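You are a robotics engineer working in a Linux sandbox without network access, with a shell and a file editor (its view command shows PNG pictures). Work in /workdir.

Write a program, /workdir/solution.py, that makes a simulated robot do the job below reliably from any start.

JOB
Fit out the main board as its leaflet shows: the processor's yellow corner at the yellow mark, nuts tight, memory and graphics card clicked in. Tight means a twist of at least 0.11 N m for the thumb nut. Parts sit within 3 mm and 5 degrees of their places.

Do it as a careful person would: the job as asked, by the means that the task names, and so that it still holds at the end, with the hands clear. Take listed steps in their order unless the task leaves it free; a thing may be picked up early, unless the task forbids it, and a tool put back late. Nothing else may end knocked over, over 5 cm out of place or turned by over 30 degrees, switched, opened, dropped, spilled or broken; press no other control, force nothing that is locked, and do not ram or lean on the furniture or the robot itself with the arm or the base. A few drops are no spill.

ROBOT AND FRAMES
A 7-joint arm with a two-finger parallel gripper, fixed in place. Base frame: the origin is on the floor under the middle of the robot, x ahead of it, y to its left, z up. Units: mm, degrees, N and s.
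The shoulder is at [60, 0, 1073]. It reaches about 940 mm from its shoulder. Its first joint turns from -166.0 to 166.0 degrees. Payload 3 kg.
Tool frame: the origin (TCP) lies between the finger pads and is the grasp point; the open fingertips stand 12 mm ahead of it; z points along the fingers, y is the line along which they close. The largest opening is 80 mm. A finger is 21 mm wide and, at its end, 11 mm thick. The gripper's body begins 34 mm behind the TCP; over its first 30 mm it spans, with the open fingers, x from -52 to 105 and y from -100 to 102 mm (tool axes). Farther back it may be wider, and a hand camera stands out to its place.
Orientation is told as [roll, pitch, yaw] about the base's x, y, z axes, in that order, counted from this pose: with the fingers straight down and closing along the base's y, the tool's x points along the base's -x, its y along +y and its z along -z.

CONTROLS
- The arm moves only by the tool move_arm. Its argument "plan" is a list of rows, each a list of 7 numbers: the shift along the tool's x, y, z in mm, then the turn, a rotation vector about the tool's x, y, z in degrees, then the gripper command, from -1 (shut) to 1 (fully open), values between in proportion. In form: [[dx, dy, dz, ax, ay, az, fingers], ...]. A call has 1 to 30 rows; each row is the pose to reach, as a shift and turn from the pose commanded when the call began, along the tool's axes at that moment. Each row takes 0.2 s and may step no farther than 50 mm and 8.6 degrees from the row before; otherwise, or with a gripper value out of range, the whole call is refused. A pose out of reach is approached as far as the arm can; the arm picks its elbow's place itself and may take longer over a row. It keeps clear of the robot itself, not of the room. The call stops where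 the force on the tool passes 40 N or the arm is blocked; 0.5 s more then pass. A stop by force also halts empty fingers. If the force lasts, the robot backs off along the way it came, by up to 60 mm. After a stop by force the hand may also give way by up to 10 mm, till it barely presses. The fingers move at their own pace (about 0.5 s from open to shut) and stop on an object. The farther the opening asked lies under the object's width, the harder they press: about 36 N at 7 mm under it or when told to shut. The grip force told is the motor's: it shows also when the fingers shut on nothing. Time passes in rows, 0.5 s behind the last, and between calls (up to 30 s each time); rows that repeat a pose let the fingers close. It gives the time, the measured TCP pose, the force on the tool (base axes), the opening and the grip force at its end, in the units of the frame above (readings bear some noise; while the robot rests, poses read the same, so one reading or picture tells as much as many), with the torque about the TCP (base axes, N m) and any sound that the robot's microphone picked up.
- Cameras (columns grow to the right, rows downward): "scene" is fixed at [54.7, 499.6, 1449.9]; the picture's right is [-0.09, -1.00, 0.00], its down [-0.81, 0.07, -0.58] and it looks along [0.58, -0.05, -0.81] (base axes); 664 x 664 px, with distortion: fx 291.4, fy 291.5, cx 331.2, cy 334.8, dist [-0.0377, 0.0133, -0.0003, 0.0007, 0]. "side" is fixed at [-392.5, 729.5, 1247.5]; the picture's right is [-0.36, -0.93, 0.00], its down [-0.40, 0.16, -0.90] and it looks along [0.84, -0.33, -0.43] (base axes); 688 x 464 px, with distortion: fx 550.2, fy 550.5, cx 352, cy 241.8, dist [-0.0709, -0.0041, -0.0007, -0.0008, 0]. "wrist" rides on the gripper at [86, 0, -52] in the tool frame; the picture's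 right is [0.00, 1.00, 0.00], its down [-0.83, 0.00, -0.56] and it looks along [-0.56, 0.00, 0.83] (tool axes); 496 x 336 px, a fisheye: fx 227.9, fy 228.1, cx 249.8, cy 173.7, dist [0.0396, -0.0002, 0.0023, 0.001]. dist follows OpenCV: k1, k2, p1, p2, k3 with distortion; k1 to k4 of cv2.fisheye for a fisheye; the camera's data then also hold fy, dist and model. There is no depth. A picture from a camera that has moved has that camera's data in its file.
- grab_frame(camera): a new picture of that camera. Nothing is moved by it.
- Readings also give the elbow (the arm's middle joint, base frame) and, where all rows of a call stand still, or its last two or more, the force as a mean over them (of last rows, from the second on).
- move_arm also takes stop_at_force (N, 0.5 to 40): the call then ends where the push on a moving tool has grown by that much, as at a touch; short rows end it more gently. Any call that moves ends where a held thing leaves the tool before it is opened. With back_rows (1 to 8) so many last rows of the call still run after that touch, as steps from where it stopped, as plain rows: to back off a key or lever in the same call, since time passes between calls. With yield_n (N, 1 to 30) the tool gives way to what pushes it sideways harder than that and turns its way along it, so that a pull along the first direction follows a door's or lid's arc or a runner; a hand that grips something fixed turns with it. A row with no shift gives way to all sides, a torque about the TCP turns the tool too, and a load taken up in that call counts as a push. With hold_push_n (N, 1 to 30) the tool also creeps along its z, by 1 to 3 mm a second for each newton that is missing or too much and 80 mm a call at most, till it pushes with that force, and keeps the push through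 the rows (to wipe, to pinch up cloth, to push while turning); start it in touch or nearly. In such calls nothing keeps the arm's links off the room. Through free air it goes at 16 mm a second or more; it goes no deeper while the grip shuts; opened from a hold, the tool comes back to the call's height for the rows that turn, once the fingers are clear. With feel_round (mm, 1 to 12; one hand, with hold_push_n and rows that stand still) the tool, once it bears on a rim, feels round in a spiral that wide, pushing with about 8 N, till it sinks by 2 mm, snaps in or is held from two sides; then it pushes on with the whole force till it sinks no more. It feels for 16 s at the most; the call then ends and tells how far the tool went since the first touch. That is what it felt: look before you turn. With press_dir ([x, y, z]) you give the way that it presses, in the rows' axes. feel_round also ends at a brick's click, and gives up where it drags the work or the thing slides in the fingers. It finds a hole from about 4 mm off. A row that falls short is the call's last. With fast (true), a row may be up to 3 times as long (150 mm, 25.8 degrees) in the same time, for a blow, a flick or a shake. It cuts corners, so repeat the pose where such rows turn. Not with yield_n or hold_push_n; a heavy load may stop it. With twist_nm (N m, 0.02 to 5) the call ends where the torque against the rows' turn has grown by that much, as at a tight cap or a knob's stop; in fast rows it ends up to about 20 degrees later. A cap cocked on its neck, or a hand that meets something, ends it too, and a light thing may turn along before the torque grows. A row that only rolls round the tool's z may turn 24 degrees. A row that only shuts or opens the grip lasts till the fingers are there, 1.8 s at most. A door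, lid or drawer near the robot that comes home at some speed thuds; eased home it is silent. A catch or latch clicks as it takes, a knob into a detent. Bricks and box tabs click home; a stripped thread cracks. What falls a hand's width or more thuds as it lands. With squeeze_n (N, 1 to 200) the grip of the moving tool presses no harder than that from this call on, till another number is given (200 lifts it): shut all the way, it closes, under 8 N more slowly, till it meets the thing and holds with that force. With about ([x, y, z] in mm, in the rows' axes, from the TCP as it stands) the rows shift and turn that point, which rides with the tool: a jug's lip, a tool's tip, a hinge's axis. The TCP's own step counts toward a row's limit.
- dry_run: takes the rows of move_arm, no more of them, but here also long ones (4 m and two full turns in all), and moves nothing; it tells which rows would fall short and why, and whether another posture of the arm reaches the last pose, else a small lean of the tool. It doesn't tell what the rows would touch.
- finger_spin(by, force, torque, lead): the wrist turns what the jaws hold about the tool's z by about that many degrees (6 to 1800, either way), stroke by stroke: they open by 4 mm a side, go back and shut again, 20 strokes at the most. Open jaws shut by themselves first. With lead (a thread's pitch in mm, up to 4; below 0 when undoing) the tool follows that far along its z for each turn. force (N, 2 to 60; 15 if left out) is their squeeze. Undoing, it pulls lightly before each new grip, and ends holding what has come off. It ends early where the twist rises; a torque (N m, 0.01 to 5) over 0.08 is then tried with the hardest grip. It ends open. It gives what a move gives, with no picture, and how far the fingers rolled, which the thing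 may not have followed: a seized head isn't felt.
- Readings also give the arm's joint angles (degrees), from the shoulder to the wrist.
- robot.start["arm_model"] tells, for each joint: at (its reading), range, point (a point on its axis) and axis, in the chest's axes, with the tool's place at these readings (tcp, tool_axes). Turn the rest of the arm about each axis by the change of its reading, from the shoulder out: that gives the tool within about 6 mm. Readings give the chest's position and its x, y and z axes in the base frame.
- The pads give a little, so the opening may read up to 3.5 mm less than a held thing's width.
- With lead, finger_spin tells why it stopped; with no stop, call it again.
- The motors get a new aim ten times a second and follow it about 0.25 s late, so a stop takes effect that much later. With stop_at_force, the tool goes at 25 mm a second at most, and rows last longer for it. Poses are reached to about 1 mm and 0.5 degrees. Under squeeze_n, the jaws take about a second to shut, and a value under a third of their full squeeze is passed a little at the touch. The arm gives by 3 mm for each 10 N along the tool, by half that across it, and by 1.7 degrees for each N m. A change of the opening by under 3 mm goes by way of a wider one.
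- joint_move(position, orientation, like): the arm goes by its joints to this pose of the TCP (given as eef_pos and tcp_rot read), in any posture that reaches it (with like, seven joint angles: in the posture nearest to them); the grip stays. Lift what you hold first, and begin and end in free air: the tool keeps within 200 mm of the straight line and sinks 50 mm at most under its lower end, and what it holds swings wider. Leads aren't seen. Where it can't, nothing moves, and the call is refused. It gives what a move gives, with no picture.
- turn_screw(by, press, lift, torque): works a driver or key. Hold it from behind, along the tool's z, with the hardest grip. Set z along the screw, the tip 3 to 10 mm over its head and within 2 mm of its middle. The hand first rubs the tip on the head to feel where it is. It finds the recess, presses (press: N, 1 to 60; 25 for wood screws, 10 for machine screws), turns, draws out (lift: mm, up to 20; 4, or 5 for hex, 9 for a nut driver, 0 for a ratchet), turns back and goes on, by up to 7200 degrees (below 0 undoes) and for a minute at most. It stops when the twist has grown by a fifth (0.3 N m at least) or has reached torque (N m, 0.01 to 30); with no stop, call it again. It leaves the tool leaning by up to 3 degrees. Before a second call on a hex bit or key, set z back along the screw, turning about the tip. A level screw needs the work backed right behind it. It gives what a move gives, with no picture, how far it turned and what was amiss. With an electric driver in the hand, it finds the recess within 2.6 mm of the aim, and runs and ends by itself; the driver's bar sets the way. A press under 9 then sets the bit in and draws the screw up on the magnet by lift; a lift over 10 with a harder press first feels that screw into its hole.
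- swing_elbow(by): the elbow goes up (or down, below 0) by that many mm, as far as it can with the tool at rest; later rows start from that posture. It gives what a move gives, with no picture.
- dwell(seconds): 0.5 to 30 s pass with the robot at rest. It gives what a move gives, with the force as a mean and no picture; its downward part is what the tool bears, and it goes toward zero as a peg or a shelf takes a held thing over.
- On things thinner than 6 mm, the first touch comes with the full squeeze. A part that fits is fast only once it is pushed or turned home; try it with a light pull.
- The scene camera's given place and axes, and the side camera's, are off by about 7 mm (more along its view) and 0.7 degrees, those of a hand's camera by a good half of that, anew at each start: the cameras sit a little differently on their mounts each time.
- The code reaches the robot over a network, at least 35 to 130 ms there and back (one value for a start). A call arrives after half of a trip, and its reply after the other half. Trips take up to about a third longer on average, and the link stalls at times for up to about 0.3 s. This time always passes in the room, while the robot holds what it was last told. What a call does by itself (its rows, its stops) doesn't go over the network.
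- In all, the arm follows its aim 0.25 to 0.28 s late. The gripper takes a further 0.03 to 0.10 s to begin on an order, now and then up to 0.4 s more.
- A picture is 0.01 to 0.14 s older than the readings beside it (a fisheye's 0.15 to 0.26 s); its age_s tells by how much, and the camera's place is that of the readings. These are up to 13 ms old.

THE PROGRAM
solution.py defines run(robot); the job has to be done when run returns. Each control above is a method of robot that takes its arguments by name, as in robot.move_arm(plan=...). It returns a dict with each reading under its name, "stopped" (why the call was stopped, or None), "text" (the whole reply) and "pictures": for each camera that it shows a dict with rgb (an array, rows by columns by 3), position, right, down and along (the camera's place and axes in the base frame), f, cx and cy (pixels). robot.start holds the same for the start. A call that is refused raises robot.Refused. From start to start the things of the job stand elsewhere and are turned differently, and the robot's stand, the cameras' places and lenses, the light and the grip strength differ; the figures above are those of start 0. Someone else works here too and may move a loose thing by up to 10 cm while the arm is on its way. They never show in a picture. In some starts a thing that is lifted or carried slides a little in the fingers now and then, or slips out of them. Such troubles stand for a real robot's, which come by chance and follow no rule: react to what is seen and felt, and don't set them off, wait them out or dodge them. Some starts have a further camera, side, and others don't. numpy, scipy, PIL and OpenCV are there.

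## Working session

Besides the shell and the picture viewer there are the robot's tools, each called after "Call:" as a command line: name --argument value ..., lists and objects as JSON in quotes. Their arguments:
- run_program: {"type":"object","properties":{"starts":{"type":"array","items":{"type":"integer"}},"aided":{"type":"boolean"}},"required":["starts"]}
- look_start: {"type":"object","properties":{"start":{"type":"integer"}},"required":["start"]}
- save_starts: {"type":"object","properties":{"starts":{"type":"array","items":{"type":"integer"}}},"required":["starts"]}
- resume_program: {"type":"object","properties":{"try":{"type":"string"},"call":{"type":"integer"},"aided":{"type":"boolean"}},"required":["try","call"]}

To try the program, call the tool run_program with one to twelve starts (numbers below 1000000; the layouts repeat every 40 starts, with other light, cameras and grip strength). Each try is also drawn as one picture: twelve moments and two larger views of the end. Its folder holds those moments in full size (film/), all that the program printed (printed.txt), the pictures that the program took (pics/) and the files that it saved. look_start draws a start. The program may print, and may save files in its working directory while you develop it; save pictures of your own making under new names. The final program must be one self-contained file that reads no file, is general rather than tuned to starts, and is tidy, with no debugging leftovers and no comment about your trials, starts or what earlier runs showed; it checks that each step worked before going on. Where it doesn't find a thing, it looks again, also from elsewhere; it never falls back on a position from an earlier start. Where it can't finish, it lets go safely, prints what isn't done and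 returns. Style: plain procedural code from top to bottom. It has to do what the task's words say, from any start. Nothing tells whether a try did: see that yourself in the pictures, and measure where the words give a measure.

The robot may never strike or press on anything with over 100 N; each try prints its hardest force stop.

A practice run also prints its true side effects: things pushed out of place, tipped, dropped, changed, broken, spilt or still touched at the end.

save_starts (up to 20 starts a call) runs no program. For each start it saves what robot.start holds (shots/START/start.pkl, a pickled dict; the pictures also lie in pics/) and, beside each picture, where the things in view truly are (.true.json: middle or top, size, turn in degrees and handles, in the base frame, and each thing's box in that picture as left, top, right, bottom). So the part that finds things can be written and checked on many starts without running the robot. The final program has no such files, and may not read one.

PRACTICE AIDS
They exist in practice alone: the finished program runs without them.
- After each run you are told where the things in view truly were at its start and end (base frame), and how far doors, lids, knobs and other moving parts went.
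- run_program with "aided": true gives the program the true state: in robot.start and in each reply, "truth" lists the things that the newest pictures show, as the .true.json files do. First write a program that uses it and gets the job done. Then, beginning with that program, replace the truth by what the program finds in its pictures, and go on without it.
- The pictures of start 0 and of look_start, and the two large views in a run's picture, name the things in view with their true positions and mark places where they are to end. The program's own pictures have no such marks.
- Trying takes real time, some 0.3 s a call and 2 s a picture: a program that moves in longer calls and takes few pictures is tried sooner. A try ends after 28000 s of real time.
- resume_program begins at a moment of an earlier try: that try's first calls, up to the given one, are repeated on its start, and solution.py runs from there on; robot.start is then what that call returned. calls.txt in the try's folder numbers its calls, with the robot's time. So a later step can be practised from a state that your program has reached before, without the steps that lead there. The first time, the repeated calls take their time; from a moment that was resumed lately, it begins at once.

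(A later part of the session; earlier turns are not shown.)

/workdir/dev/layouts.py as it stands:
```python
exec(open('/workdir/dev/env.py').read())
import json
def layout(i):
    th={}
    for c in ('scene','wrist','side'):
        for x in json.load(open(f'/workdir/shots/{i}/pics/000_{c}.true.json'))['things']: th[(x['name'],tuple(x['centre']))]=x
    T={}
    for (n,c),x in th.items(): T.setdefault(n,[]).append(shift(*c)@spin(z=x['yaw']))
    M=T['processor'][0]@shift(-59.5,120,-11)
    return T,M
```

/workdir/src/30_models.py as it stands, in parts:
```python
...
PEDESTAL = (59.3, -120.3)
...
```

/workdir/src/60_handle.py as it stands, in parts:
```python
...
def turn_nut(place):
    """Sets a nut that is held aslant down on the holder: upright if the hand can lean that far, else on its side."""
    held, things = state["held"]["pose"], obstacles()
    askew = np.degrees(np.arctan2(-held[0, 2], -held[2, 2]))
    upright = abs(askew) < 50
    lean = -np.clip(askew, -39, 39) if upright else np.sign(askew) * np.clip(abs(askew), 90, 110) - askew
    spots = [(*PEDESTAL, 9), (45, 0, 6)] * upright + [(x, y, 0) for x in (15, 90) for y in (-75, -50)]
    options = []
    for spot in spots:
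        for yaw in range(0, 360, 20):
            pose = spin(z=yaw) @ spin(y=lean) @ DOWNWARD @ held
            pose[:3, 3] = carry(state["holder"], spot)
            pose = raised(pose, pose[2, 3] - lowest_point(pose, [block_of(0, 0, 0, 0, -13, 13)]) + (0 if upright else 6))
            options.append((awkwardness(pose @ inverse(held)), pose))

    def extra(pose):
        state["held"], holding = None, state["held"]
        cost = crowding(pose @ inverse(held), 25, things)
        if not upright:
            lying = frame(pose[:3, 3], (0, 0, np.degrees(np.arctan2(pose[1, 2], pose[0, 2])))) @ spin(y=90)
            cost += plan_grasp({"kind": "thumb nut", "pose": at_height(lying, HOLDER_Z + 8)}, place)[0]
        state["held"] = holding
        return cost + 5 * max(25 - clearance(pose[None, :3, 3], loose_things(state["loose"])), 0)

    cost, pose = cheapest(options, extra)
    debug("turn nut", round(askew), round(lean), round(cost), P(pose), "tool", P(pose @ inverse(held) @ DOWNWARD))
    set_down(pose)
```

```bash
cd /workdir && python3 - <<'EOF'
s=open('src/60_handle.py').read()
s=s.replace('''    spots = [(*PEDESTAL, 9), (45, 0, 6)] * upright + [(x, y, 0) for x in (15, 90) for y in (-75, -50)]
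''','''    spots = ([(*PEDESTAL, 9), (45, 0, 6)] if upright else []) + [(x, y, 0) for x in (15, 90) for y in (-75, -50)]
''')
open('src/60_handle.py','w').write(s)
EOF
python3 /tmp/tn.py 2 15 16 38 1 26 35 22 3 5
```

```text
== layout 2
 nut (362.00 509.00 753.00 | yaw 60.00 tilt 180.00) r 592 cost 122 lean in nut 160 tool (361.03 505.37 756.34 | yaw 75.00 tilt 20.00) pitch -20 t 0.4
turn nut -160 50 300 (502.56 540.32 759.45 | yaw 134.76 tilt 110.00) tool (501.14 541.51 764.12 | yaw 140.00 tilt 50.00)
 nut (502.56 540.32 757.00 | yaw -40.00 tilt 90.00) r 698 cost 128 lean in nut 90 tool (507.92 535.82 764.00 | yaw 140.00 tilt 0.00) pitch 0 t 2.2
turn nut -90 0 117 (502.56 540.32 755.00 | yaw 140.00 tilt 90.00) tool (497.20 544.82 762.00 | yaw -40.00 tilt 0.00)
 nut (502.56 540.32 757.00 | yaw 140.00 tilt 90.00) r 698 cost 89 lean in nut 42 tool (494.07 547.45 767.41 | yaw 140.00 tilt 48.00) pitch 48 t 4.7
turn nut 42 -39 34 (448.65 530.94 770.98 | yaw 80.00 tilt 3.00) tool (446.94 521.27 782.60 | yaw 80.00 tilt 39.00)
 nut (448.65 530.94 770.98 | yaw -0.00 tilt 0.00) r 658 cost 0 lean in nut 0 tool (448.65 530.94 788.98 | yaw 75.00 tilt 0.00) pitch 0 t 5.4
== layout 15
 nut (321.00 498.00 753.00 | yaw 6.00 tilt 180.00) r 562 cost 122 lean in nut 160 tool (320.41 494.28 756.34 | yaw 81.00 tilt 20.00) pitch -20 t 0.5
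turn nut -160 50 266 (524.20 470.18 759.45 | yaw -111.92 tilt 110.00) tool (525.12 468.58 764.12 | yaw -60.00 tilt 50.00)
 nut (524.20 470.18 757.00 | yaw 120.00 tilt 90.00) r 661 cost 92 lean in nut 42 tool (518.66 479.78 767.41 | yaw 120.00 tilt 48.00) pitch 48 t 2.8
turn nut 42 -39 34 (470.65 458.92 770.98 | yaw 60.00 tilt 3.00) tool (465.74 450.43 782.60 | yaw 60.00 tilt 39.00)
 nut (470.65 458.92 770.98 | yaw -0.00 tilt 0.00) r 616 cost 0 lean in nut 0 tool (470.65 458.92 788.98 | yaw 75.00 tilt 0.00) pitch 0 t 3.8
== layout 16
 nut (307.00 772.00 753.00 | yaw 125.00 tilt 0.00) r 811 cost 64 lean in nut 11 tool (307.18 769.91 770.80 | yaw 95.00 tilt 11.00) pitch -11 t 0.7
turn nut 11 -11 6 (459.19 598.54 762.00 | yaw 110.00 tilt 0.00) tool (458.83 596.48 779.80 | yaw 80.00 tilt 11.00)
 nut (459.19 598.54 762.00 | yaw -0.00 tilt 0.00) r 719 cost 0 lean in nut 0 tool (459.19 598.54 780.00 | yaw 75.00 tilt 0.00) pitch 0 t 1.0
 nut (368.00 511.00 748.00 | yaw 138.00 tilt 90.00) r 597 cost 172 lean in nut 42 tool (375.42 519.24 758.41 | yaw 48.00 tilt 48.00) pitch 48 t 0.0
turn nut 42 -39 34 (443.65 516.92 770.98 | yaw 170.00 tilt 3.00) tool (441.95 507.25 782.60 | yaw 80.00 tilt 39.00)
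 nut (443.65 516.92 770.98 | yaw -0.00 tilt 0.00) r 644 cost 0 lean in nut 0 tool (443.65 516.92 788.98 | yaw 75.00 tilt 0.00) pitch 0 t 0.8
== layout 38
 nut (93.00 661.00 753.00 | yaw -16.00 tilt 180.00) r 662 cost 132 lean in nut 160 tool (96.22 659.06 756.34 | yaw 149.00 tilt 20.00) pitch -20 t 0.4
turn nut -160 50 262 (301.85 513.44 759.45 | yaw -14.76 tilt 110.00) tool (300.11 514.08 764.12 | yaw 160.00 tilt 50.00)
 nut (301.85 513.44 757.00 | yaw -20.00 tilt 90.00) r 568 cost 90 lean in nut 42 tool (312.27 509.65 767.41 | yaw -20.00 tilt 48.00) pitch 48 t 3.8
turn nut 42 -39 34 (247.64 505.95 770.98 | yaw 80.00 tilt 3.00) tool (245.94 496.28 782.60 | yaw 80.00 tilt 39.00)
 nut (247.64 505.95 770.98 | yaw -0.00 tilt 0.00) r 540 cost 0 lean in nut 0 tool (247.64 505.95 788.98 | yaw 90.00 tilt 0.00) pitch 0 t 5.0
 nut (124.00 562.00 748.00 | yaw -47.00 tilt 90.00) r 566 cost 91 lean in nut 42 tool (115.89 554.44 758.41 | yaw -137.00 tilt 48.00) pitch 48 t 0.0
turn nut 42 -39 34 (247.64 505.95 770.98 | yaw 170.00 tilt 3.00) tool (245.94 496.28 782.60 | yaw 80.00 tilt 39.00)
 nut (247.64 505.95 770.98 | yaw -0.00 tilt 0.00) r 540 cost 0 lean in nut 0 tool (247.64 505.95 788.98 | yaw 90.00 tilt 0.00) pitch 0 t 1.0
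== layout 1
 nut (212.00 401.00 753.00 | yaw -155.00 tilt 180.00) r 429 cost 122 lean in nut 160 tool (211.67 397.25 756.34 | yaw 85.00 tilt 20.00) pitch -20 t 0.4
turn nut -160 50 340 (377.54 440.69 759.45 | yaw 129.36 tilt 110.00) tool (379.28 440.05 764.12 | yaw -20.00 tilt 50.00)
 nut (377.54 440.69 757.00 | yaw 160.00 tilt 90.00) r 543 cost 139 lean in nut 90 tool (370.96 443.08 764.00 | yaw -20.00 tilt 0.00) pitch 0 t 4.0
turn nut -90 0 117 (359.56 423.32 755.00 | yaw -20.00 tilt 90.00) tool (366.14 420.93 762.00 | yaw 160.00 tilt 0.00)
 nut (359.56 423.32 757.00 | yaw -20.00 tilt 90.00) r 519 cost 90 lean in nut 42 tool (369.97 419.53 767.41 | yaw -20.00 tilt 48.00) pitch 48 t 7.3
turn nut 42 -39 34 (305.65 413.94 770.98 | yaw 80.00 tilt 3.00) tool (303.94 404.27 782.60 | yaw 80.00 tilt 39.00)
 nut (305.65 413.94 770.98 | yaw -0.00 tilt 0.00) r 481 cost 0 lean in nut 0 tool (305.65 413.94 788.98 | yaw 75.00 tilt 0.00) pitch 0 t 8.3
== layout 26
 nut (349.00 799.00 753.00 | yaw 72.00 tilt 0.00) r 850 cost 139 lean in nut 20 tool (346.95 795.84 770.34 | yaw 57.00 tilt 20.00) pitch -20 t 0.4
turn nut 20 -20 10 (369.65 524.93 771.00 | yaw 95.00 tilt 0.00) tool (368.99 521.22 788.34 | yaw 80.00 tilt 20.00)
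 nut (369.65 524.93 771.00 | yaw -0.00 tilt 0.00) r 609 cost 0 lean in nut 0 tool (369.65 524.93 789.00 | yaw 75.00 tilt 0.00) pitch 0 t 0.5
== layout 35
 nut (190.00 811.00 753.00 | yaw 129.00 tilt 0.00) r 821 cost 60 lean in nut 15 tool (190.45 808.19 770.63 | yaw 99.00 tilt 15.00) pitch -15 t 0.4
turn nut 15 -15 8 (370.06 623.93 762.00 | yaw 110.00 tilt 0.00) tool (369.57 621.13 779.63 | yaw 80.00 tilt 15.00)
 nut (370.06 623.93 762.00 | yaw -0.00 tilt 0.00) r 697 cost 0 lean in nut 0 tool (370.06 623.93 780.00 | yaw 90.00 tilt 0.00) pitch 0 t 0.6
== layout 22
 nut (163.00 782.00 753.00 | yaw 57.00 tilt 0.00) r 789 cost 33 lean in nut 0 tool (163.00 782.00 771.00 | yaw 132.00 tilt 0.00) pitch 0 t 0.1
== layout 3
== layout 5
```

Call:
run_program --starts '[2,15,16,26,35,36,6,13]'

```text
start 2: the program ran to its end; ended at 1212 s after 366 calls; force stops 0; side effects: none; picture: runs/019_start2/film.png
truly, at the start (base frame, mm): main board middle [664.0, 430.0, 765.0], turned 144.0 degrees; processor middle [449.0, 531.0, 760.0], turned -46.0 degrees; water block middle [525.0, 624.0, 767.0], turned -46.0 degrees; thumb nut middle [379.0, 639.0, 762.0], turned 49.0 degrees; thumb nut middle [264.0, 662.0, 753.0], turned 49.0 degrees; thumb nut middle [427.0, 615.0, 762.0], turned -71.0 degrees; thumb nut middle [362.0, 509.0, 753.0], turned -120.0 degrees; memory stick middle [423.0, 725.0, 769.0], turned -46.0 degrees; memory stick middle [457.0, 688.0, 769.0], turned -46.0 degrees; graphics card middle [579.0, 739.0, 805.0], turned -46.0 degrees
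truly, at the end (base frame, mm): main board middle [644.0, 414.0, 765.0], turned 148.0 degrees; processor middle [657.0, 434.0, 773.0], turned 148.0 degrees; water block middle [657.0, 433.0, 787.0], turned -32.0 degrees; thumb nut middle [603.0, 422.0, 794.0], turned -3.0 degrees; thumb nut middle [644.0, 488.0, 794.0], turned -42.0 degrees; thumb nut middle [710.0, 446.0, 794.0], turned -121.0 degrees; thumb nut middle [449.0, 532.0, 771.0], turned -84.0 degrees; memory stick middle [423.0, 725.0, 769.0], turned -46.0 degrees; memory stick middle [457.0, 688.0, 769.0], turned -46.0 degrees; graphics card middle [579.0, 739.0, 805.0], turned -46.0 degrees
Stopped: the thumb nut is no longer where it was seen. Not fitted: thumb nut, memory stick, memory stick, graphics card.
END real 836 cpu 94 {'grab_frame': (89, 125), 'move_arm': (262, 270), 'finger_spin': (15, 320)} fitted 5

start 15: the program ran to its end; ended at 1505 s after 429 calls; force stops 0; side effects: none; picture: runs/019_start15/film.png
truly, at the start (base frame, mm): main board middle [703.0, 359.0, 765.0], turned -78.0 degrees; processor middle [471.0, 459.0, 760.0], turned -44.0 degrees; water block middle [543.0, 556.0, 767.0], turned -44.0 degrees; thumb nut middle [408.0, 543.0, 762.0], turned -124.0 degrees; thumb nut middle [321.0, 498.0, 753.0], turned -174.0 degrees; thumb nut middle [410.0, 493.0, 762.0], turned 84.0 degrees; thumb nut middle [378.0, 447.0, 753.0], turned 13.0 degrees; memory stick middle [437.0, 652.0, 769.0], turned -44.0 degrees; memory stick middle [472.0, 617.0, 769.0], turned -44.0 degrees; graphics card middle [592.0, 672.0, 805.0], turned -44.0 degrees; arcade stick case middle [214.0, 794.0, 786.0], turned -45.0 degrees; parts holder middle [511.0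, 587.0, 759.0], turned -44.0 degrees
truly, at the end (base frame, mm): main board middle [686.0, 341.0, 765.0], turned -83.0 degrees; processor middle [662.0, 338.0, 773.0], turned -83.0 degrees; water block middle [663.0, 338.0, 787.0], turned -83.0 degrees; thumb nut middle [705.0, 304.0, 794.0], turned -168.0 degrees; thumb nut middle [628.0, 294.0, 794.0], turned -108.0 degrees; thumb nut middle [696.0, 381.0, 794.0], turned 36.0 degrees; thumb nut middle [618.0, 372.0, 794.0], turned -37.0 degrees; memory stick middle [670.0, 270.0, 790.0], turned -83.0 degrees; memory stick middle [653.0, 407.0, 790.0], turned -83.0 degrees; graphics card middle [767.0, 340.0, 826.0], turned -83.0 degrees; arcade stick case middle [214.0, 794.0, 786.0], turned -45.0 degrees; parts holder middle [510.0, 588.0, 759.0], turned -44.0 degrees
END real 985 cpu 74 {'grab_frame': (84, 120), 'move_arm': (328, 355), 'finger_spin': (17, 414)} fitted 9

start 16: the program ran to its end; ended at 1437 s after 413 calls; force stops 0; side effects: none; picture: runs/019_start16/film.png
truly, at the start (base frame, mm): main board middle [717.0, 459.0, 765.0], turned -119.0 degrees; processor middle [444.0, 517.0, 760.0], turned -43.0 degrees; water block middle [550.0, 619.0, 766.0], turned 137.0 degrees; thumb nut middle [307.0, 772.0, 753.0], turned 125.0 degrees; thumb nut middle [325.0, 580.0, 762.0], turned 37.0 degrees; thumb nut middle [416.0, 586.0, 762.0], turned -134.0 degrees; thumb nut middle [368.0, 511.0, 748.0], turned 138.0 degrees; memory stick middle [405.0, 709.0, 769.0], turned -43.0 degrees; memory stick middle [442.0, 676.0, 769.0], turned -43.0 degrees; graphics card middle [560.0, 734.0, 805.0], turned -43.0 degrees
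truly, at the end (base frame, mm): main board middle [665.0, 402.0, 765.0], turned -120.0 degrees; processor middle [645.0, 414.0, 773.0], turned -120.0 degrees; water block middle [645.0, 414.0, 787.0], turned 60.0 degrees; thumb nut middle [591.0, 400.0, 794.0], turned 49.0 degrees; thumb nut middle [659.0, 361.0, 794.0], turned -23.0 degrees; thumb nut middle [631.0, 468.0, 794.0], turned 176.0 degrees; thumb nut middle [368.0, 511.0, 748.0], turned 138.0 degrees; memory stick middle [405.0, 709.0, 769.0], turned -43.0 degrees; memory stick middle [442.0, 676.0, 769.0], turned -43.0 degrees; graphics card middle [560.0, 734.0, 805.0], turned -43.0 degrees
Stopped: the thumb nut is no longer where it was seen. Not fitted: thumb nut, memory stick, memory stick, graphics card.
END real 939 cpu 128 {'grab_frame': (121, 157), 'move_arm': (275, 274), 'finger_spin': (17, 353)} fitted 5

start 26: the program ran to its end; ended at 1287 s after 354 calls; force stops 0; side effects: none; picture: runs/019_start26/film.png
truly, at the start (base frame, mm): main board middle [641.0, 488.0, 765.0], turned -149.0 degrees; processor middle [370.0, 525.0, 760.0], turned -45.0 degrees; water block middle [444.0, 621.0, 767.0], turned -45.0 degrees; thumb nut middle [349.0, 799.0, 753.0], turned 72.0 degrees; thumb nut middle [271.0, 730.0, 753.0], turned 172.0 degrees; thumb nut middle [288.0, 555.0, 762.0], turned -85.0 degrees; thumb nut middle [252.0, 563.0, 753.0], turned -45.0 degrees; memory stick middle [339.0, 719.0, 769.0], turned -45.0 degrees; memory stick middle [374.0, 684.0, 769.0], turned -45.0 degrees; graphics card middle [494.0, 737.0, 805.0], turned -45.0 degrees
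truly, at the end (base frame, mm): main board middle [605.0, 459.0, 765.0], turned -145.0 degrees; processor middle [591.0, 479.0, 773.0], turned -145.0 degrees; water block middle [591.0, 479.0, 787.0], turned 35.0 degrees; thumb nut middle [349.0, 799.0, 753.0], turned 72.0 degrees; thumb nut middle [601.0, 533.0, 794.0], turned 65.0 degrees; thumb nut middle [537.0, 488.0, 794.0], turned -156.0 degrees; thumb nut middle [581.0, 424.0, 794.0], turned -170.0 degrees; memory stick middle [339.0, 719.0, 769.0], turned -45.0 degrees; memory stick middle [374.0, 684.0, 769.0], turned -45.0 degrees; graphics card middle [494.0, 737.0, 805.0], turned -45.0 degrees
Stopped: the arm was stopped on its way. Not fitted: thumb nut, memory stick, memory stick, graphics card.
END real 872 cpu 95 {'grab_frame': (83, 113), 'move_arm': (256, 254), 'finger_spin': (15, 383)} fitted 5

start 35: the program ran to its end; ended at 161 s after 76 calls; force stops 0; side effects: none; picture: runs/019_start35/film.png
truly, at the start (base frame, mm): main board middle [579.0, 548.0, 765.0], turned 39.0 degrees; processor middle [299.0, 596.0, 760.0], turned -45.0 degrees; water block middle [429.0, 674.0, 762.0], turned 149.0 degrees; thumb nut middle [190.0, 811.0, 753.0], turned 129.0 degrees; thumb nut middle [123.0, 713.0, 753.0], turned -79.0 degrees; thumb nut middle [237.0, 590.0, 753.0], turned 43.0 degrees; thumb nut middle [279.0, 654.0, 762.0], turned 145.0 degrees; memory stick middle [268.0, 790.0, 769.0], turned -45.0 degrees; memory stick middle [304.0, 754.0, 769.0], turned -45.0 degrees; graphics card middle [424.0, 807.0, 805.0], turned -45.0 degrees; keycap middle [626.0, 269.0, 746.0], turned -50.0 degrees; keycap middle [665.0, 308.0, 746.0], turned -39.0 degrees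; keycap middle [663.0, 232.0, 746.0], turned -42.0 degrees; keycap middle [702.0, 271.0, 746.0], turned -45.0 degrees; keycap middle [704.0, 346.0, 746.0], turned -50.0 degrees
truly, at the end (base frame, mm): main board middle [579.0, 548.0, 765.0], turned 39.0 degrees; processor middle [299.0, 596.0, 760.0], turned -45.0 degrees; water block middle [429.0, 674.0, 762.0], turned 149.0 degrees; thumb nut middle [190.0, 811.0, 753.0], turned 129.0 degrees; thumb nut middle [123.0, 713.0, 753.0], turned -79.0 degrees; thumb nut middle [237.0, 590.0, 753.0], turned 43.0 degrees; thumb nut middle [279.0, 654.0, 762.0], turned 145.0 degrees; memory stick middle [268.0, 790.0, 769.0], turned -45.0 degrees; memory stick middle [304.0, 754.0, 769.0], turned -45.0 degrees; graphics card middle [424.0, 807.0, 805.0], turned -45.0 degrees; keycap middle [626.0, 269.0, 746.0], turned -50.0 degrees; keycap middle [665.0, 308.0, 746.0], turned -39.0 degrees; keycap middle [663.0, 232.0, 746.0], turned -42.0 degrees; keycap middle [702.0, 271.0, 746.0], turned -45.0 degrees; keycap middle [704.0, 346.0, 746.0], turned -50.0 degrees
Stopped: the board cannot be reached. Not fitted: processor, water block, thumb nut, thumb nut, thumb nut, thumb nut, memory stick, memory stick, graphics card.
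END real 196 cpu 69 {'grab_frame': (31, 46), 'move_arm': (45, 50)} fitted 0

start 36: the program ran to its end; ended at 1478 s after 414 calls; force stops 0; side effects: none; picture: runs/019_start36/film.png
truly, at the start (base frame, mm): main board middle [680.0, 324.0, 765.0], turned 47.0 degrees; processor middle [392.0, 523.0, 760.0], turned -42.0 degrees; water block middle [502.0, 501.0, 755.0], turned 109.0 degrees; thumb nut middle [311.0, 602.0, 762.0], turned -49.0 degrees; thumb nut middle [291.0, 518.0, 753.0], turned 169.0 degrees; thumb nut middle [302.0, 567.0, 762.0], turned -132.0 degrees; thumb nut middle [353.0, 601.0, 762.0], turned -50.0 degrees; memory stick middle [353.0, 715.0, 769.0], turned -42.0 degrees; memory stick middle [390.0, 681.0, 769.0], turned -42.0 degrees; graphics card middle [507.0, 739.0, 805.0], turned -42.0 degrees
truly, at the end (base frame, mm): main board middle [678.0, 324.0, 765.0], turned 46.0 degrees; processor middle [695.0, 307.0, 773.0], turned 46.0 degrees; water block middle [695.0, 307.0, 787.0], turned 46.0 degrees; thumb nut middle [640.0, 306.0, 794.0], turned -116.0 degrees; thumb nut middle [696.0, 252.0, 794.0], turned 82.0 degrees; thumb nut middle [750.0, 308.0, 794.0], turned 139.0 degrees; thumb nut middle [694.0, 362.0, 794.0], turned -113.0 degrees; memory stick middle [743.0, 357.0, 790.0], turned 46.0 degrees; memory stick middle [647.0, 258.0, 790.0], turned 46.0 degrees; graphics card middle [627.0, 387.0, 826.0], turned 46.0 degrees; keycap middle [771.0, 202.0, 746.0], turned -39.0 degrees; keycap middle [810.0, 240.0, 746.0], turned -50.0 degrees; keycap middle [733.0, 163.0, 746.0], turned -50.0 degrees; keycap middle [849.0, 279.0, 746.0], turned -39.0 degrees; keycap middle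 [808.0, 165.0, 746.0], turned -45.0 degrees; keycap middle [847.0, 204.0, 746.0], turned -42.0 degrees
EXC  ~~~~~~~^^^^^^^^^^^^^^^
  File "solution.py", line 1407, in persist
    recover()
    ~~~~~~~^^
  File "solution.py", line 1399, in recover
    survey([STEPS[len(state["fitted"])][0]], [where * (1, 1, 0) + (0, 0, BOARD_Z)])
            ~~~~~^^^^^^^^^^^^^^^^^^^^^^
IndexError: list index out of range

END real 925 cpu 56 {'grab_frame': (84, 114), 'move_arm': (310, 305), 'finger_spin': (20, 426)} fitted 9

start 6: the program ran to its end; ended at 170 s after 78 calls; force stops 0; side effects: none; picture: runs/019_start6/film.png
truly, at the start (base frame, mm): main board middle [627.0, 443.0, 765.0], turned 43.0 degrees; processor middle [280.0, 549.0, 760.0], turned -49.0 degrees; water block middle [433.0, 573.0, 758.0], turned 141.0 degrees; thumb nut middle [185.0, 624.0, 762.0], turned 128.0 degrees; thumb nut middle [195.0, 527.0, 753.0], turned -157.0 degrees; thumb nut middle [260.0, 629.0, 762.0], turned -141.0 degrees; thumb nut middle [304.0, 649.0, 762.0], turned 160.0 degrees; memory stick middle [265.0, 744.0, 769.0], turned -49.0 degrees; memory stick middle [297.0, 706.0, 769.0], turned -49.0 degrees; graphics card middle [421.0, 750.0, 805.0], turned -49.0 degrees
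truly, at the end (base frame, mm): main board middle [627.0, 443.0, 765.0], turned 43.0 degrees; processor middle [280.0, 549.0, 760.0], turned -49.0 degrees; water block middle [433.0, 573.0, 758.0], turned 141.0 degrees; thumb nut middle [185.0, 624.0, 762.0], turned 128.0 degrees; thumb nut middle [195.0, 527.0, 753.0], turned -157.0 degrees; thumb nut middle [260.0, 629.0, 762.0], turned -141.0 degrees; thumb nut middle [304.0, 649.0, 762.0], turned 160.0 degrees; memory stick middle [265.0, 744.0, 769.0], turned -49.0 degrees; memory stick middle [297.0, 706.0, 769.0], turned -49.0 degrees; graphics card middle [421.0, 750.0, 805.0], turned -49.0 degrees
Stopped: the board cannot be reached. Not fitted: processor, water block, thumb nut, thumb nut, thumb nut, thumb nut, memory stick, memory stick, graphics card.
END real 201 cpu 65 {'grab_frame': (32, 52), 'move_arm': (46, 53)} fitted 0

start 13: the program ran to its end; ended at 1479 s after 427 calls; force stops 0; side effects: none; picture: runs/019_start13/film.png
truly, at the start (base frame, mm): main board middle [675.0, 378.0, 765.0], turned -150.0 degrees; processor middle [393.0, 531.0, 760.0], turned -48.0 degrees; water block middle [531.0, 554.0, 759.0], turned 43.0 degrees; thumb nut middle [253.0, 554.0, 753.0], turned -102.0 degrees; thumb nut middle [294.0, 594.0, 762.0], turned -132.0 degrees; thumb nut middle [334.0, 467.0, 753.0], turned 143.0 degrees; thumb nut middle [402.0, 610.0, 762.0], turned -142.0 degrees; memory stick middle [373.0, 726.0, 769.0], turned -48.0 degrees; memory stick middle [407.0, 689.0, 769.0], turned -48.0 degrees; graphics card middle [530.0, 734.0, 805.0], turned -48.0 degrees; keycap middle [733.0, 163.0, 746.0], turned -50.0 degrees; keycap middle [771.0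, 202.0, 746.0], turned -39.0 degrees; keycap middle [769.0, 126.0, 746.0], turned -42.0 degrees; keycap middle [810.0, 240.0, 746.0], turned -50.0 degrees; keycap middle [808.0, 165.0, 746.0], turned -45.0 degrees
truly, at the end (base frame, mm): main board middle [661.0, 371.0, 765.0], turned -148.0 degrees; processor middle [648.0, 391.0, 773.0], turned -148.0 degrees; water block middle [648.0, 392.0, 787.0], turned 32.0 degrees; thumb nut middle [702.0, 379.0, 794.0], turned 168.0 degrees; thumb nut middle [660.0, 445.0, 794.0], turned 158.0 degrees; thumb nut middle [636.0, 337.0, 794.0], turned 78.0 degrees; thumb nut middle [594.0, 403.0, 794.0], turned 164.0 degrees; memory stick middle [590.0, 354.0, 790.0], turned -148.0 degrees; memory stick middle [706.0, 428.0, 790.0], turned -148.0 degrees; graphics card middle [694.0, 297.0, 826.0], turned -148.0 degrees; keycap middle [733.0, 163.0, 746.0], turned -50.0 degrees; keycap middle [771.0, 202.0, 746.0], turned -39.0 degrees; keycap middle [769.0, 126.0, 746.0], turned -42.0 degrees; keycap middle [810.0, 240.0, 746.0], turned -50.0 degrees; keycap middle [808.0, 165.0, 746.0], turned -45.0 degrees
END real 1002 cpu 77 {'grab_frame': (96, 134), 'move_arm': (311, 348), 'finger_spin': (20, 414)} fitted 9
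```

```bash
cd /workdir && sort -k4 -n /tmp/mem.txt | tail -2; cat > dev/lg.sh <<'EOF'
#!/bin/bash
# lg.sh run_start [from-pattern count]
grep -v '^  #\|^held\|^board\|^aim' /workdir/runs/$1/log.txt | sed -e 's/ M \[[^]]*\]//' -e 's/stopped in row \([0-9]*\): the force on the tool changed by as much a*/TOUCH \1/' -e 's/the twist at the wrist rose to the torque asked for/TWIST/' -e "s/'fingers rolled'/rolled/" | cut -c1-190
EOF
chmod +x dev/lg.sh; dev/lg.sh 019_start2 | grep -v '^spin\|^fitted' | head -150
```

```text
12:46:48 Mem: 3987 902 2907 13 396 3084 2.09 0.66 0.32 10/160 3740 33
12:47:08 Mem: 3987 961 2842 13 402 3026 3.95 1.15 0.49 16/160 3747 33
calibrated (664.42 430.14 767.09 | yaw 144.03 tilt 0.00) [ 85.19   0.53 -51.88]
holder (494.02 658.15 749.00 | yaw -46.08 tilt 0.00) 0.49
survey 
   graphics card (578.14 738.52 805.47 | yaw -46.20 tilt 0.86) 0.88 
   water block (525.61 624.64 765.92 | yaw -46.17 tilt 0.18) 0.87 
   thumb nut (427.65 613.55 762.10 | yaw -0.00 tilt 0.01) 0.83 
   thumb nut (377.40 637.59 762.05 | yaw -0.00 tilt 0.02) 0.82 
   memory stick (456.75 688.94 769.44 | yaw -46.34 tilt 0.03) 0.81 
   processor (448.94 530.49 761.22 | yaw -45.38 tilt 0.09) 0.80 
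   memory stick (422.33 725.43 769.46 | yaw -46.20 tilt 0.01) 0.76 
   thumb nut (361.86 507.91 753.01 | yaw 180.00 tilt 179.98) 0.73 
   thumb nut (258.57 663.01 753.01 | yaw 180.00 tilt 179.99) 0.73 
   thumb nut (804.43 163.52 748.03 | yaw -137.94 tilt 89.99) 0.60 
   thumb nut (766.57 457.72 775.40 | yaw 135.05 tilt 89.99) 0.57 
   thumb nut (655.32 539.58 775.38 | yaw -51.90 tilt 90.01) 0.51
===== processor
drag board [-25.21 -24.28   0.  ] 0
dragged t 76.8 F [6.86, 7.59, 0.01] w 17.9 37.3 |  
see processor (449.18 530.02 761.10 | yaw -46.11 tilt 0.29) [0.84]
grasp processor 2 (0.00 0.00 10.50 | 180.00 -0.00 0.00) tool (449.16 529.97 771.60 | yaw 133.89 tilt 0.29)
see processor (449.13 530.21 760.65 | yaw -46.27 tilt 0.54) [0.83]
shut t 100.0 F [-0.28, -0.15, -0.29] w 38.7 37.3 |  
down (0.02 -0.05 2.50 | -0.25 -0.20 -0.01) t 121.4 F [0.4, -0.6, -0.9] w 38.7 37.5 | TOUCH 6 
lean (0.02 -0.29 2.00 | -0.35 -0.10 -0.11) t 123.4 F [-3.57, -0.47, 3.6] w 38.7 37.3 |  
down (0.17 -0.10 0.87 | 0.24 -0.17 -0.07) t 136.2 F [-0.5, 0.3, -0.3] w 38.7 36.7 | TOUCH 6 
===== water block
see water block (525.36 624.26 766.64 | yaw -46.13 tilt 0.21) [0.84]
grasp water block 1 (0.00 0.00 9.00 | 127.28 -127.28 -0.00) tool (525.36 624.22 775.64 | yaw 43.87 tilt 0.21)
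see water block (525.53 623.85 767.05 | yaw -46.19 tilt 0.16) [0.87]
shut t 157.1 F [-0.11, 0.11, -0.06] w 49.5 37.0 |  
down (0.18 -0.52 0.61 | 0.27 -0.21 -0.15) t 169.1 F [-0.7, 0.1, -2.4] w 49.5 37.7 | TOUCH 15 
===== thumb nut
see thumb nut (427.54 615.47 762.07 | yaw 0.00 tilt 0.03) [0.68, 0.65, 0.65]
grasp thumb nut 0 (0.00 0.00 18.00 | 109.58 -142.80 -0.00) tool (427.54 615.47 780.07 | yaw 75.00 tilt 0.03)
see thumb nut (427.64 615.27 761.81 | yaw 0.01 tilt 0.07) [0.71, 0.71, 0.71]
shut t 191.4 F [0.16, 0.01, -0.04] w 14.7 37.1 |  
down (0.04 0.72 7.83 | 0.09 0.05 0.01) t 202.1 F [-0.8, -0.6, 0.5] w 14.7 37.5 | TOUCH 7 
lean (-0.08 0.26 4.43 | -0.01 0.08 0.01) t 204.1 F [-3.03, -2.59, 2.22] w 14.7 37.4 |  
===== thumb nut
see thumb nut (378.96 638.72 762.02 | yaw 0.00 tilt 0.03) [0.71, 0.68, 0.69]
grasp thumb nut 1 (0.00 0.00 18.00 | 90.00 -155.88 -0.00) tool (378.95 638.73 780.02 | yaw 60.00 tilt 0.03)
see thumb nut (378.74 639.04 761.78 | yaw 0.01 tilt 0.05) [0.73, 0.7, 0.7]
shut t 440.0 F [-0.12, -0.09, 0.04] w 14.2 37.1 |  
down (-0.29 -0.27 4.55 | 0.01 -0.02 0.15) t 456.6 F [0.1, -1.9, 1.2] w 14.2 37.4 | TOUCH 9 
===== thumb nut
see thumb nut (361.82 510.35 752.96 | yaw -180.00 tilt 179.97) [0.62, 0.63, 0.62]
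grasp thumb nut 122 (-0.97 3.63 -3.34 | 18.30 -14.04 103.80) tool (360.85 506.72 756.30 | yaw 75.00 tilt 20.03)
see thumb nut (362.14 510.03 753.08 | yaw -179.99 tilt 179.94) [0.57, 0.54, 0.55]
shut t 730.8 F [0.0, -0.11, 1.72] w 14.5 37.3 |  
turn nut -160 50 179 (502.42 541.30 760.87 | yaw -92.49 tilt 110.00) tool (501.15 542.55 766.01 | yaw 140.00 tilt 49.96)
set down (-0.63 -0.87 0.35 | -0.25 -0.06 -0.13) t 747.5 F [0.2, 0.8, 0.4] w 14.5 36.9 | TOUCH 9 
see thumb nut (263.96 662.15 752.99 | yaw 0.00 tilt 0.02) [0.37, 0.66, 0.66]
grasp thumb nut 1 (0.00 0.00 18.00 | 155.88 -90.00 0.00) tool (263.96 662.15 770.99 | yaw 120.00 tilt 0.02)
see thumb nut (264.16 661.99 752.92 | yaw 0.01 tilt 0.06) [0.73, 0.7, 0.7]
shut t 768.1 F [-0.07, -0.33, 0.04] w 14.6 36.9 |  
down (0.17 -0.80 4.74 | 0.16 0.03 0.16) t 783.5 F [-0.2, 0.1, 0.7] w 14.6 37.7 | TOUCH 9 
===== thumb nut
see thumb nut (502.02 541.85 760.84 | yaw -86.44 tilt 110.01) [0.45, 0.24, 0.24]
TROUBLE the thumb nut is no longer where it was seen
 t 984.6 F [-0.17, 0.08, -0.18] w 33.5 0.0 |  
holder (494.19 657.92 748.99 | yaw -46.14 tilt 0.00) 0.54
survey 
   graphics card (578.67 739.24 804.60 | yaw -46.23 tilt 0.72) 0.90 
   memory stick (456.70 688.83 769.43 | yaw -46.01 tilt 0.03) 0.82 
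   thumb nut (500.78 543.47 756.96 | yaw 51.30 tilt 90.00) 0.77 
   memory stick (422.32 725.40 769.45 | yaw -46.01 tilt 0.01) 0.77 
   thumb nut (394.43 697.71 762.00 | yaw -180.00 tilt 179.99) 0.46
see thumb nut (500.16 545.21 756.91 | yaw 49.12 tilt 90.00) [0.77, 0.24, 0.24]
grasp thumb nut 129 (0.00 7.00 7.00 | 69.28 -69.28 69.28) tool (505.46 540.63 763.91 | yaw 139.12 tilt 0.00)
see thumb nut (500.05 545.14 756.80 | yaw 49.51 tilt 89.98) [0.82, 0.34, 0.34]
shut t 1035.1 F [0.01, -0.16, 0.24] w 14.3 36.9 |  
turn nut -90 0 108 (502.46 541.06 756.89 | yaw 139.85 tilt 90.00) tool (496.77 545.85 764.09 | yaw -40.00 tilt 0.02)
set down (-0.22 -0.53 0.09 | -0.00 0.12 0.10) t 1054.1 F [-0.1, 0.7, -0.1] w 14.3 37.2 | TOUCH 9 
see thumb nut (501.99 540.82 756.82 | yaw 129.30 tilt 90.02) [0.77, 0.72, 0.72]
grasp thumb nut 90 (0.00 10.41 11.09 | 102.80 102.80 -39.46) tool (493.58 548.04 767.22 | yaw 139.26 tilt 48.02)
see thumb nut (501.99 540.40 756.92 | yaw 137.27 tilt 90.00) [0.69, 0.65, 0.65]
shut t 1076.7 F [-0.29, 0.03, -0.14] w 14.0 36.6 |  
turn nut 42 -39 32 (448.53 531.81 771.23 | yaw 170.03 tilt 2.91) tool (446.97 522.65 783.13 | yaw 80.00 tilt 39.00)
set down (-0.75 -0.59 -0.52 | 0.05 0.10 -0.31) t 1092.2 F [0.0, -0.9, 0.2] w 14.0 36.7 | TOUCH 8 
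see thumb nut (447.01 539.56 762.07 | yaw -0.00 tilt 0.04) [0.6, 0.67, 0.67]
grasp thumb nut 0 (0.00 0.00 18.00 | 109.58 -142.80 -0.00) tool (447.01 539.57 780.07 | yaw 75.00 tilt 0.04)
see thumb nut (447.00 539.62 762.13 | yaw -0.00 tilt 0.07) [0.38, 0.25, 0.25]
TROUBLE the thumb nut is no longer where it was seen
 t 1102.2 F [0.26, 0.02, -0.48] w 27.1 0.0 |  
holder (493.85 658.21 748.99 | yaw -46.11 tilt 0.00) 0.53
survey 
   graphics card (578.35 739.43 804.63 | yaw -46.26 tilt 0.63) 0.90 
   memory stick (456.60 689.05 769.44 | yaw -46.13 tilt 0.01) 0.79 
   memory stick (422.18 725.62 769.45 | yaw -45.96 tilt 0.02) 0.77 
   thumb nut (452.10 534.70 762.00 | yaw 0.00 tilt 0.02) 0.73 
   thumb nut (627.35 522.79 775.39 | yaw -35.23 tilt 90.01) 0.56
see thumb nut (447.11 539.22 762.11 | yaw -0.00 tilt 0.02) [0.63, 0.62, 0.62]
grasp thumb nut 0 (0.00 0.00 18.00 | 109.58 -142.80 -0.00) tool (447.11 539.22 780.11 | yaw 75.00 tilt 0.02)
see thumb nut (446.97 539.69 762.15 | yaw 0.00 tilt 0.03) [0.34, 0.25, 0.25]
TROUBLE the thumb nut is no longer where it was seen
 t 1128.5 F [-0.15, 0.2, -0.55] w 26.4 0.2 |  
holder (494.50 657.75 748.99 | yaw -46.14 tilt 0.00) 0.52
survey 
   graphics card (578.98 738.94 804.58 | yaw -46.17 tilt 0.69) 0.90 
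   memory stick (457.64 688.94 769.38 | yaw -46.10 tilt 0.01) 0.79 
   memory stick (423.01 725.21 769.44 | yaw -46.00 tilt 0.02) 0.76 
   thumb nut (452.18 534.89 761.99 | yaw 0.00 tilt 0.02) 0.73 
   thumb nut (627.80 522.31 775.39 | yaw -36.31 tilt 90.01) 0.58
see thumb nut (447.21 538.91 762.08 | yaw 0.00 tilt 0.02) [0.63, 0.6, 0.59]
grasp thumb nut 0 (0.00 0.00 18.00 | 109.58 -142.80 -0.00) tool (447.22 538.91 780.08 | yaw 75.00 tilt 0.02)
see thumb nut (447.06 539.82 762.12 | yaw 0.00 tilt 0.01) [0.34, 0.24, 0.24]
TROUBLE the thumb nut is no longer where it was seen
 t 1154.8 F [-0.09, 0.08, -0.13] w 26.8 0.0 |  
holder (494.26 658.05 748.98 | yaw -46.13 tilt 0.00) 0.52
survey 
   graphics card (578.82 739.38 804.53 | yaw -46.28 tilt 0.65) 0.89 
   memory stick (457.81 689.80 769.41 | yaw -46.02 tilt 0.00) 0.77 
   memory stick (422.44 725.31 769.44 | yaw -46.02 tilt 0.01) 0.75 
   thumb nut (452.03 534.99 762.00 | yaw 0.00 tilt 0.02) 0.73 
   thumb nut (627.78 522.77 775.40 | yaw -35.14 tilt 90.01) 0.57
see thumb nut (446.90 538.98 762.08 | yaw 0.00 tilt 0.02) [0.65, 0.6, 0.6]
grasp thumb nut 0 (0.00 0.00 18.00 | 109.58 -142.80 -0.00) tool (446.90 538.97 780.08 | yaw 75.00 tilt 0.02)
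see thumb nut (446.59 539.82 762.12 | yaw -0.00 tilt 0.01) [0.34, 0.25, 0.25]
TROUBLE the thumb nut is no longer where it was seen
 t 1180.7 F [0.24, -0.1, -0.19] w 27.5 0.1 |  
holder (494.15 658.26 748.98 | yaw -46.07 tilt 0.00) 0.51
survey 
   graphics card (578.59 739.59 804.54 | yaw -46.15 tilt 0.78) 0.89 
   memory stick (457.06 689.19 769.42 | yaw -45.98 tilt 0.03) 0.78 
   memory stick (422.26 725.38 769.39 | yaw -45.83 tilt 0.01) 0.77 
   thumb nut (452.28 534.75 761.99 | yaw 0.00 tilt 0.02) 0.72
see thumb nut (446.97 539.06 762.11 | yaw -0.00 tilt 0.02) [0.7, 0.7, 0.69]
grasp thumb nut 0 (0.00 0.00 18.00 | 109.58 -142.80 -0.00) tool (446.96 539.07 780.11 | yaw 75.00 tilt 0.02)
see thumb nut (446.56 538.91 762.18 | yaw -0.01 tilt 0.07) [0.38, 0.26, 0.25]
TROUBLE the thumb nut is no longer where it was seen
 t 1207.1 F [0.29, -0.05, -0.21] w 26.9 0.1 |  
Stopped: the thumb nut is no longer where it was seen. Not fitted: thumb nut, memory stick, memory stick, graphics card.
END real 836 cpu 94 {'grab_frame': (89, 125), 'move_arm': (262, 270), 'finger_spin': (15, 320)} fitted 5
```

```bash
cd /workdir && for s in 2 15 16 26 36 13; do echo == $s; dev/lg.sh 019_start$s | grep '^spin' | sed -e "s/spin {'by': //" -e "s/'force': //; s/'torque': //; s/(.*) t//; s/F \[.*\] w [0-9. ]*//; s/'strokes.*//" | tr '\n' ';' ; echo; done
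```

```text
== 2
1440.0, 20, 0.08}  275.1 |  {rolled: '1030.0', ;1253.6583545463177, 20, 0.08}  346.7 |  {rolled: '901.0', ;500.57754597393455, 20, 0.08}  382.9 | TWIST {rolled: '233.0', ;400, 60, 0.25}  400.3 | TWIST {rolled: '27.0', ;60, 60, 0.125}  418.9 | TWIST {rolled: '0.0', ;1440.0, 20, 0.08}  521.4 |  {rolled: '1030.0', ;1440.0, 20, 0.08}  596.9 |  {rolled: '1080.0', ;523.518413640486, 20, 0.08}  621.2 | TWIST {rolled: '31.0', ;400, 60, 0.25}  686.5 |  {rolled: '379.0', ;60, 60, 0.125}  701.7 | TWIST {rolled: '2.0', ;1440.0, 20, 0.08}  848.9 |  {rolled: '1040.0', ;1315.6515643122566, 20, 0.08}  922.5 |  {rolled: '1080.0', ;355.61925755533593, 20, 0.08}  948.3 | TWIST {rolled: '41.0', ;400, 60, 0.25}  964.7 | TWIST {rolled: '10.0', ;60, 60, 0.125}  979.1 | TWIST {rolled: '1.0', ;
== 15
1440.0, 20, 0.08}  283.6 |  {rolled: '1220.0', ;1354.4123400068065, 20, 0.08}  357.6 | TWIST {rolled: '929.0', ;400, 60, 0.25}  394.3 |  {rolled: '400.0', ;60, 60, 0.125}  409.1 | TWIST {rolled: '2.0', ;1440.0, 20, 0.08}  516.3 |  {rolled: '1050.0', ;1440.0, 20, 0.08}  589.6 |  {rolled: '1070.0', ;369.97933950284846, 20, 0.08}  615.8 | TWIST {rolled: '38.0', ;400, 60, 0.25}  651.5 |  {rolled: '400.0', ;60, 60, 0.125}  666.0 | TWIST {rolled: '11.0', ;1440.0, 20, 0.08}  909.4 |  {rolled: '1220.0', ;1138.860079628765, 20, 0.08}  984.7 | TWIST {rolled: '929.0', ;400, 60, 0.25}  1021.1 |  {rolled: '400.0', ;60, 60, 0.125}  1038.5 | TWIST {rolled: '2.0', ;1440.0, 20, 0.08}  1145.3 |  {rolled: '1210.0', ;1137.6505641772585, 20, 0.08}  1222.0 | TWIST {rolled: '954.0', ;400, 60, 0.25}  1259.3 |  {rolled: '400.0', ;60, 60, 0.125}  1276.7 | TWIST {rolled: '2.0', ;
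== 16
1440.0, 20, 0.08}  302.6 |  {rolled: '1030.0', ;1237.96797345091, 20, 0.08}  375.6 |  {rolled: '1080.0', ;383.5221571923262, 20, 0.08}  402.7 | TWIST {rolled: '64.0', ;400, 60, 0.25}  445.4 |  {rolled: '400.0', ;60, 60, 0.125}  463.0 | TWIST {rolled: '12.0', ;1440.0, 20, 0.08}  573.0 |  {rolled: '1040.0', ;1339.1881497022018, 20, 0.08}  646.7 |  {rolled: '1080.0', ;498.5916590179477, 20, 0.08}  671.7 | TWIST {rolled: '38.0', ;400, 60, 0.25}  707.7 |  {rolled: '400.0', ;60, 60, 0.125}  725.0 | TWIST {rolled: '12.0', ;1440.0, 20, 0.08}  876.2 |  {rolled: '930.0', ;1395.3643343441775, 20, 0.08}  939.0 |  {rolled: '1020.0', ;478.08918030930613, 20, 0.08}  976.9 | TWIST {rolled: '209.0', ;400, 60, 0.25}  1015.5 |  {rolled: '400.0', ;60, 60, 0.125}  1034.5 |  {rolled: '60.0', ;400, 60, 0.25}  1070.1 |  {rolled: '400.0', ;60, 60, 0.125}  1088.5 | TWIST {rolled: '48.0', ;
== 26
1440.0, 20, 0.08}  320.3 |  {rolled: '841.0', ;1359.8353607641775, 20, 0.08}  391.8 |  {rolled: '1080.0', ;532.2687163922046, 20, 0.08}  434.3 | TWIST {rolled: '233.0', ;400, 60, 0.25}  475.2 |  {rolled: '400.0', ;60, 60, 0.125}  496.3 | TWIST {rolled: '1.0', ;1440.0, 20, 0.08}  666.6 |  {rolled: '1040.0', ;1304.700049105603, 20, 0.08}  740.3 |  {rolled: '1080.0', ;477.9874381785794, 20, 0.08}  774.7 | TWIST {rolled: '42.0', ;400, 60, 0.25}  814.5 |  {rolled: '400.0', ;60, 60, 0.125}  829.5 | TWIST {rolled: '2.0', ;1440.0, 20, 0.08}  938.2 |  {rolled: '1040.0', ;1268.3084715025504, 20, 0.08}  1014.6 |  {rolled: '1080.0', ;566.2629007713099, 20, 0.08}  1043.7 | TWIST {rolled: '63.0', ;400, 60, 0.25}  1112.0 |  {rolled: '400.0', ;60, 60, 0.125}  1126.9 | TWIST {rolled: '1.0', ;
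== 36
1440.0, 20, 0.08}  261.8 |  {rolled: '1040.0', ;1440.0, 20, 0.08}  339.0 |  {rolled: '1080.0', ;487.82291167426933, 20, 0.08}  364.9 | TWIST {rolled: '31.0', ;400, 60, 0.25}  401.2 |  {rolled: '400.0', ;60, 60, 0.125}  417.1 | TWIST {rolled: '17.0', ;1440.0, 20, 0.08}  526.5 |  {rolled: '1040.0', ;1218.6184502513559, 20, 0.08}  600.2 |  {rolled: '1080.0', ;376.5625130723356, 20, 0.08}  626.3 | TWIST {rolled: '31.0', ;400, 60, 0.25}  662.9 |  {rolled: '400.0', ;60, 60, 0.125}  687.0 | TWIST {rolled: '17.0', ;1440.0, 20, 0.08}  801.9 |  {rolled: '1020.0', ;1418.7071684493594, 20, 0.08}  879.0 |  {rolled: '1080.0', ;614.8029272833503, 20, 0.08}  903.8 | TWIST {rolled: '63.0', ;400, 60, 0.25}  942.4 |  {rolled: '400.0', ;60, 60, 0.125}  957.4 | TWIST {rolled: '2.0', ;1440.0, 20, 0.08}  1074.4 |  {rolled: '1060.0', ;1333.807506457581, 20, 0.08}  1150.4 |  {rolled: '1080.0', ;480.8417868884567, 20, 0.08}  1175.4 | TWIST {rolled: '21.0', ;400, 60, 0.25}  1213.5 |  {rolled: '400.0', ;60, 60, 0.125}  1230.8 | TWIST {rolled: '1.0', ;
== 13
1440.0, 20, 0.08}  301.6 |  {rolled: '1040.0', ;1266.78298639487, 20, 0.08}  372.7 |  {rolled: '901.0', ;601.4659548685734, 20, 0.08}  409.9 | TWIST {rolled: '199.0', ;400, 60, 0.25}  429.7 | TWIST {rolled: '27.0', ;60, 60, 0.125}  444.5 | TWIST {rolled: '0.0', ;1440.0, 20, 0.08}  557.8 |  {rolled: '1040.0', ;1330.2360353927077, 20, 0.08}  630.4 |  {rolled: '1080.0', ;525.2655315124036, 20, 0.08}  656.0 | TWIST {rolled: '31.0', ;400, 60, 0.25}  673.6 | TWIST {rolled: '27.0', ;60, 60, 0.125}  689.2 | TWIST {rolled: '0.0', ;1440.0, 20, 0.08}  812.0 |  {rolled: '1060.0', ;1288.9936815322108, 20, 0.08}  883.1 |  {rolled: '901.0', ;538.9449138472207, 20, 0.08}  918.9 | TWIST {rolled: '198.0', ;400, 60, 0.25}  935.0 | TWIST {rolled: '11.0', ;60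, 60, 0.125}  949.6 | TWIST {rolled: '1.0', ;1440.0, 20, 0.08}  1096.4 |  {rolled: '1030.0', ;1265.8073381555514, 20, 0.08}  1171.7 |  {rolled: '1070.0', ;540.4050622764976, 20, 0.08}  1199.6 | TWIST {rolled: '64.0', ;400, 60, 0.25}  1217.9 | TWIST {rolled: '11.0', ;60, 60, 0.125}  1232.5 | TWIST {rolled: '1.0', ;
```

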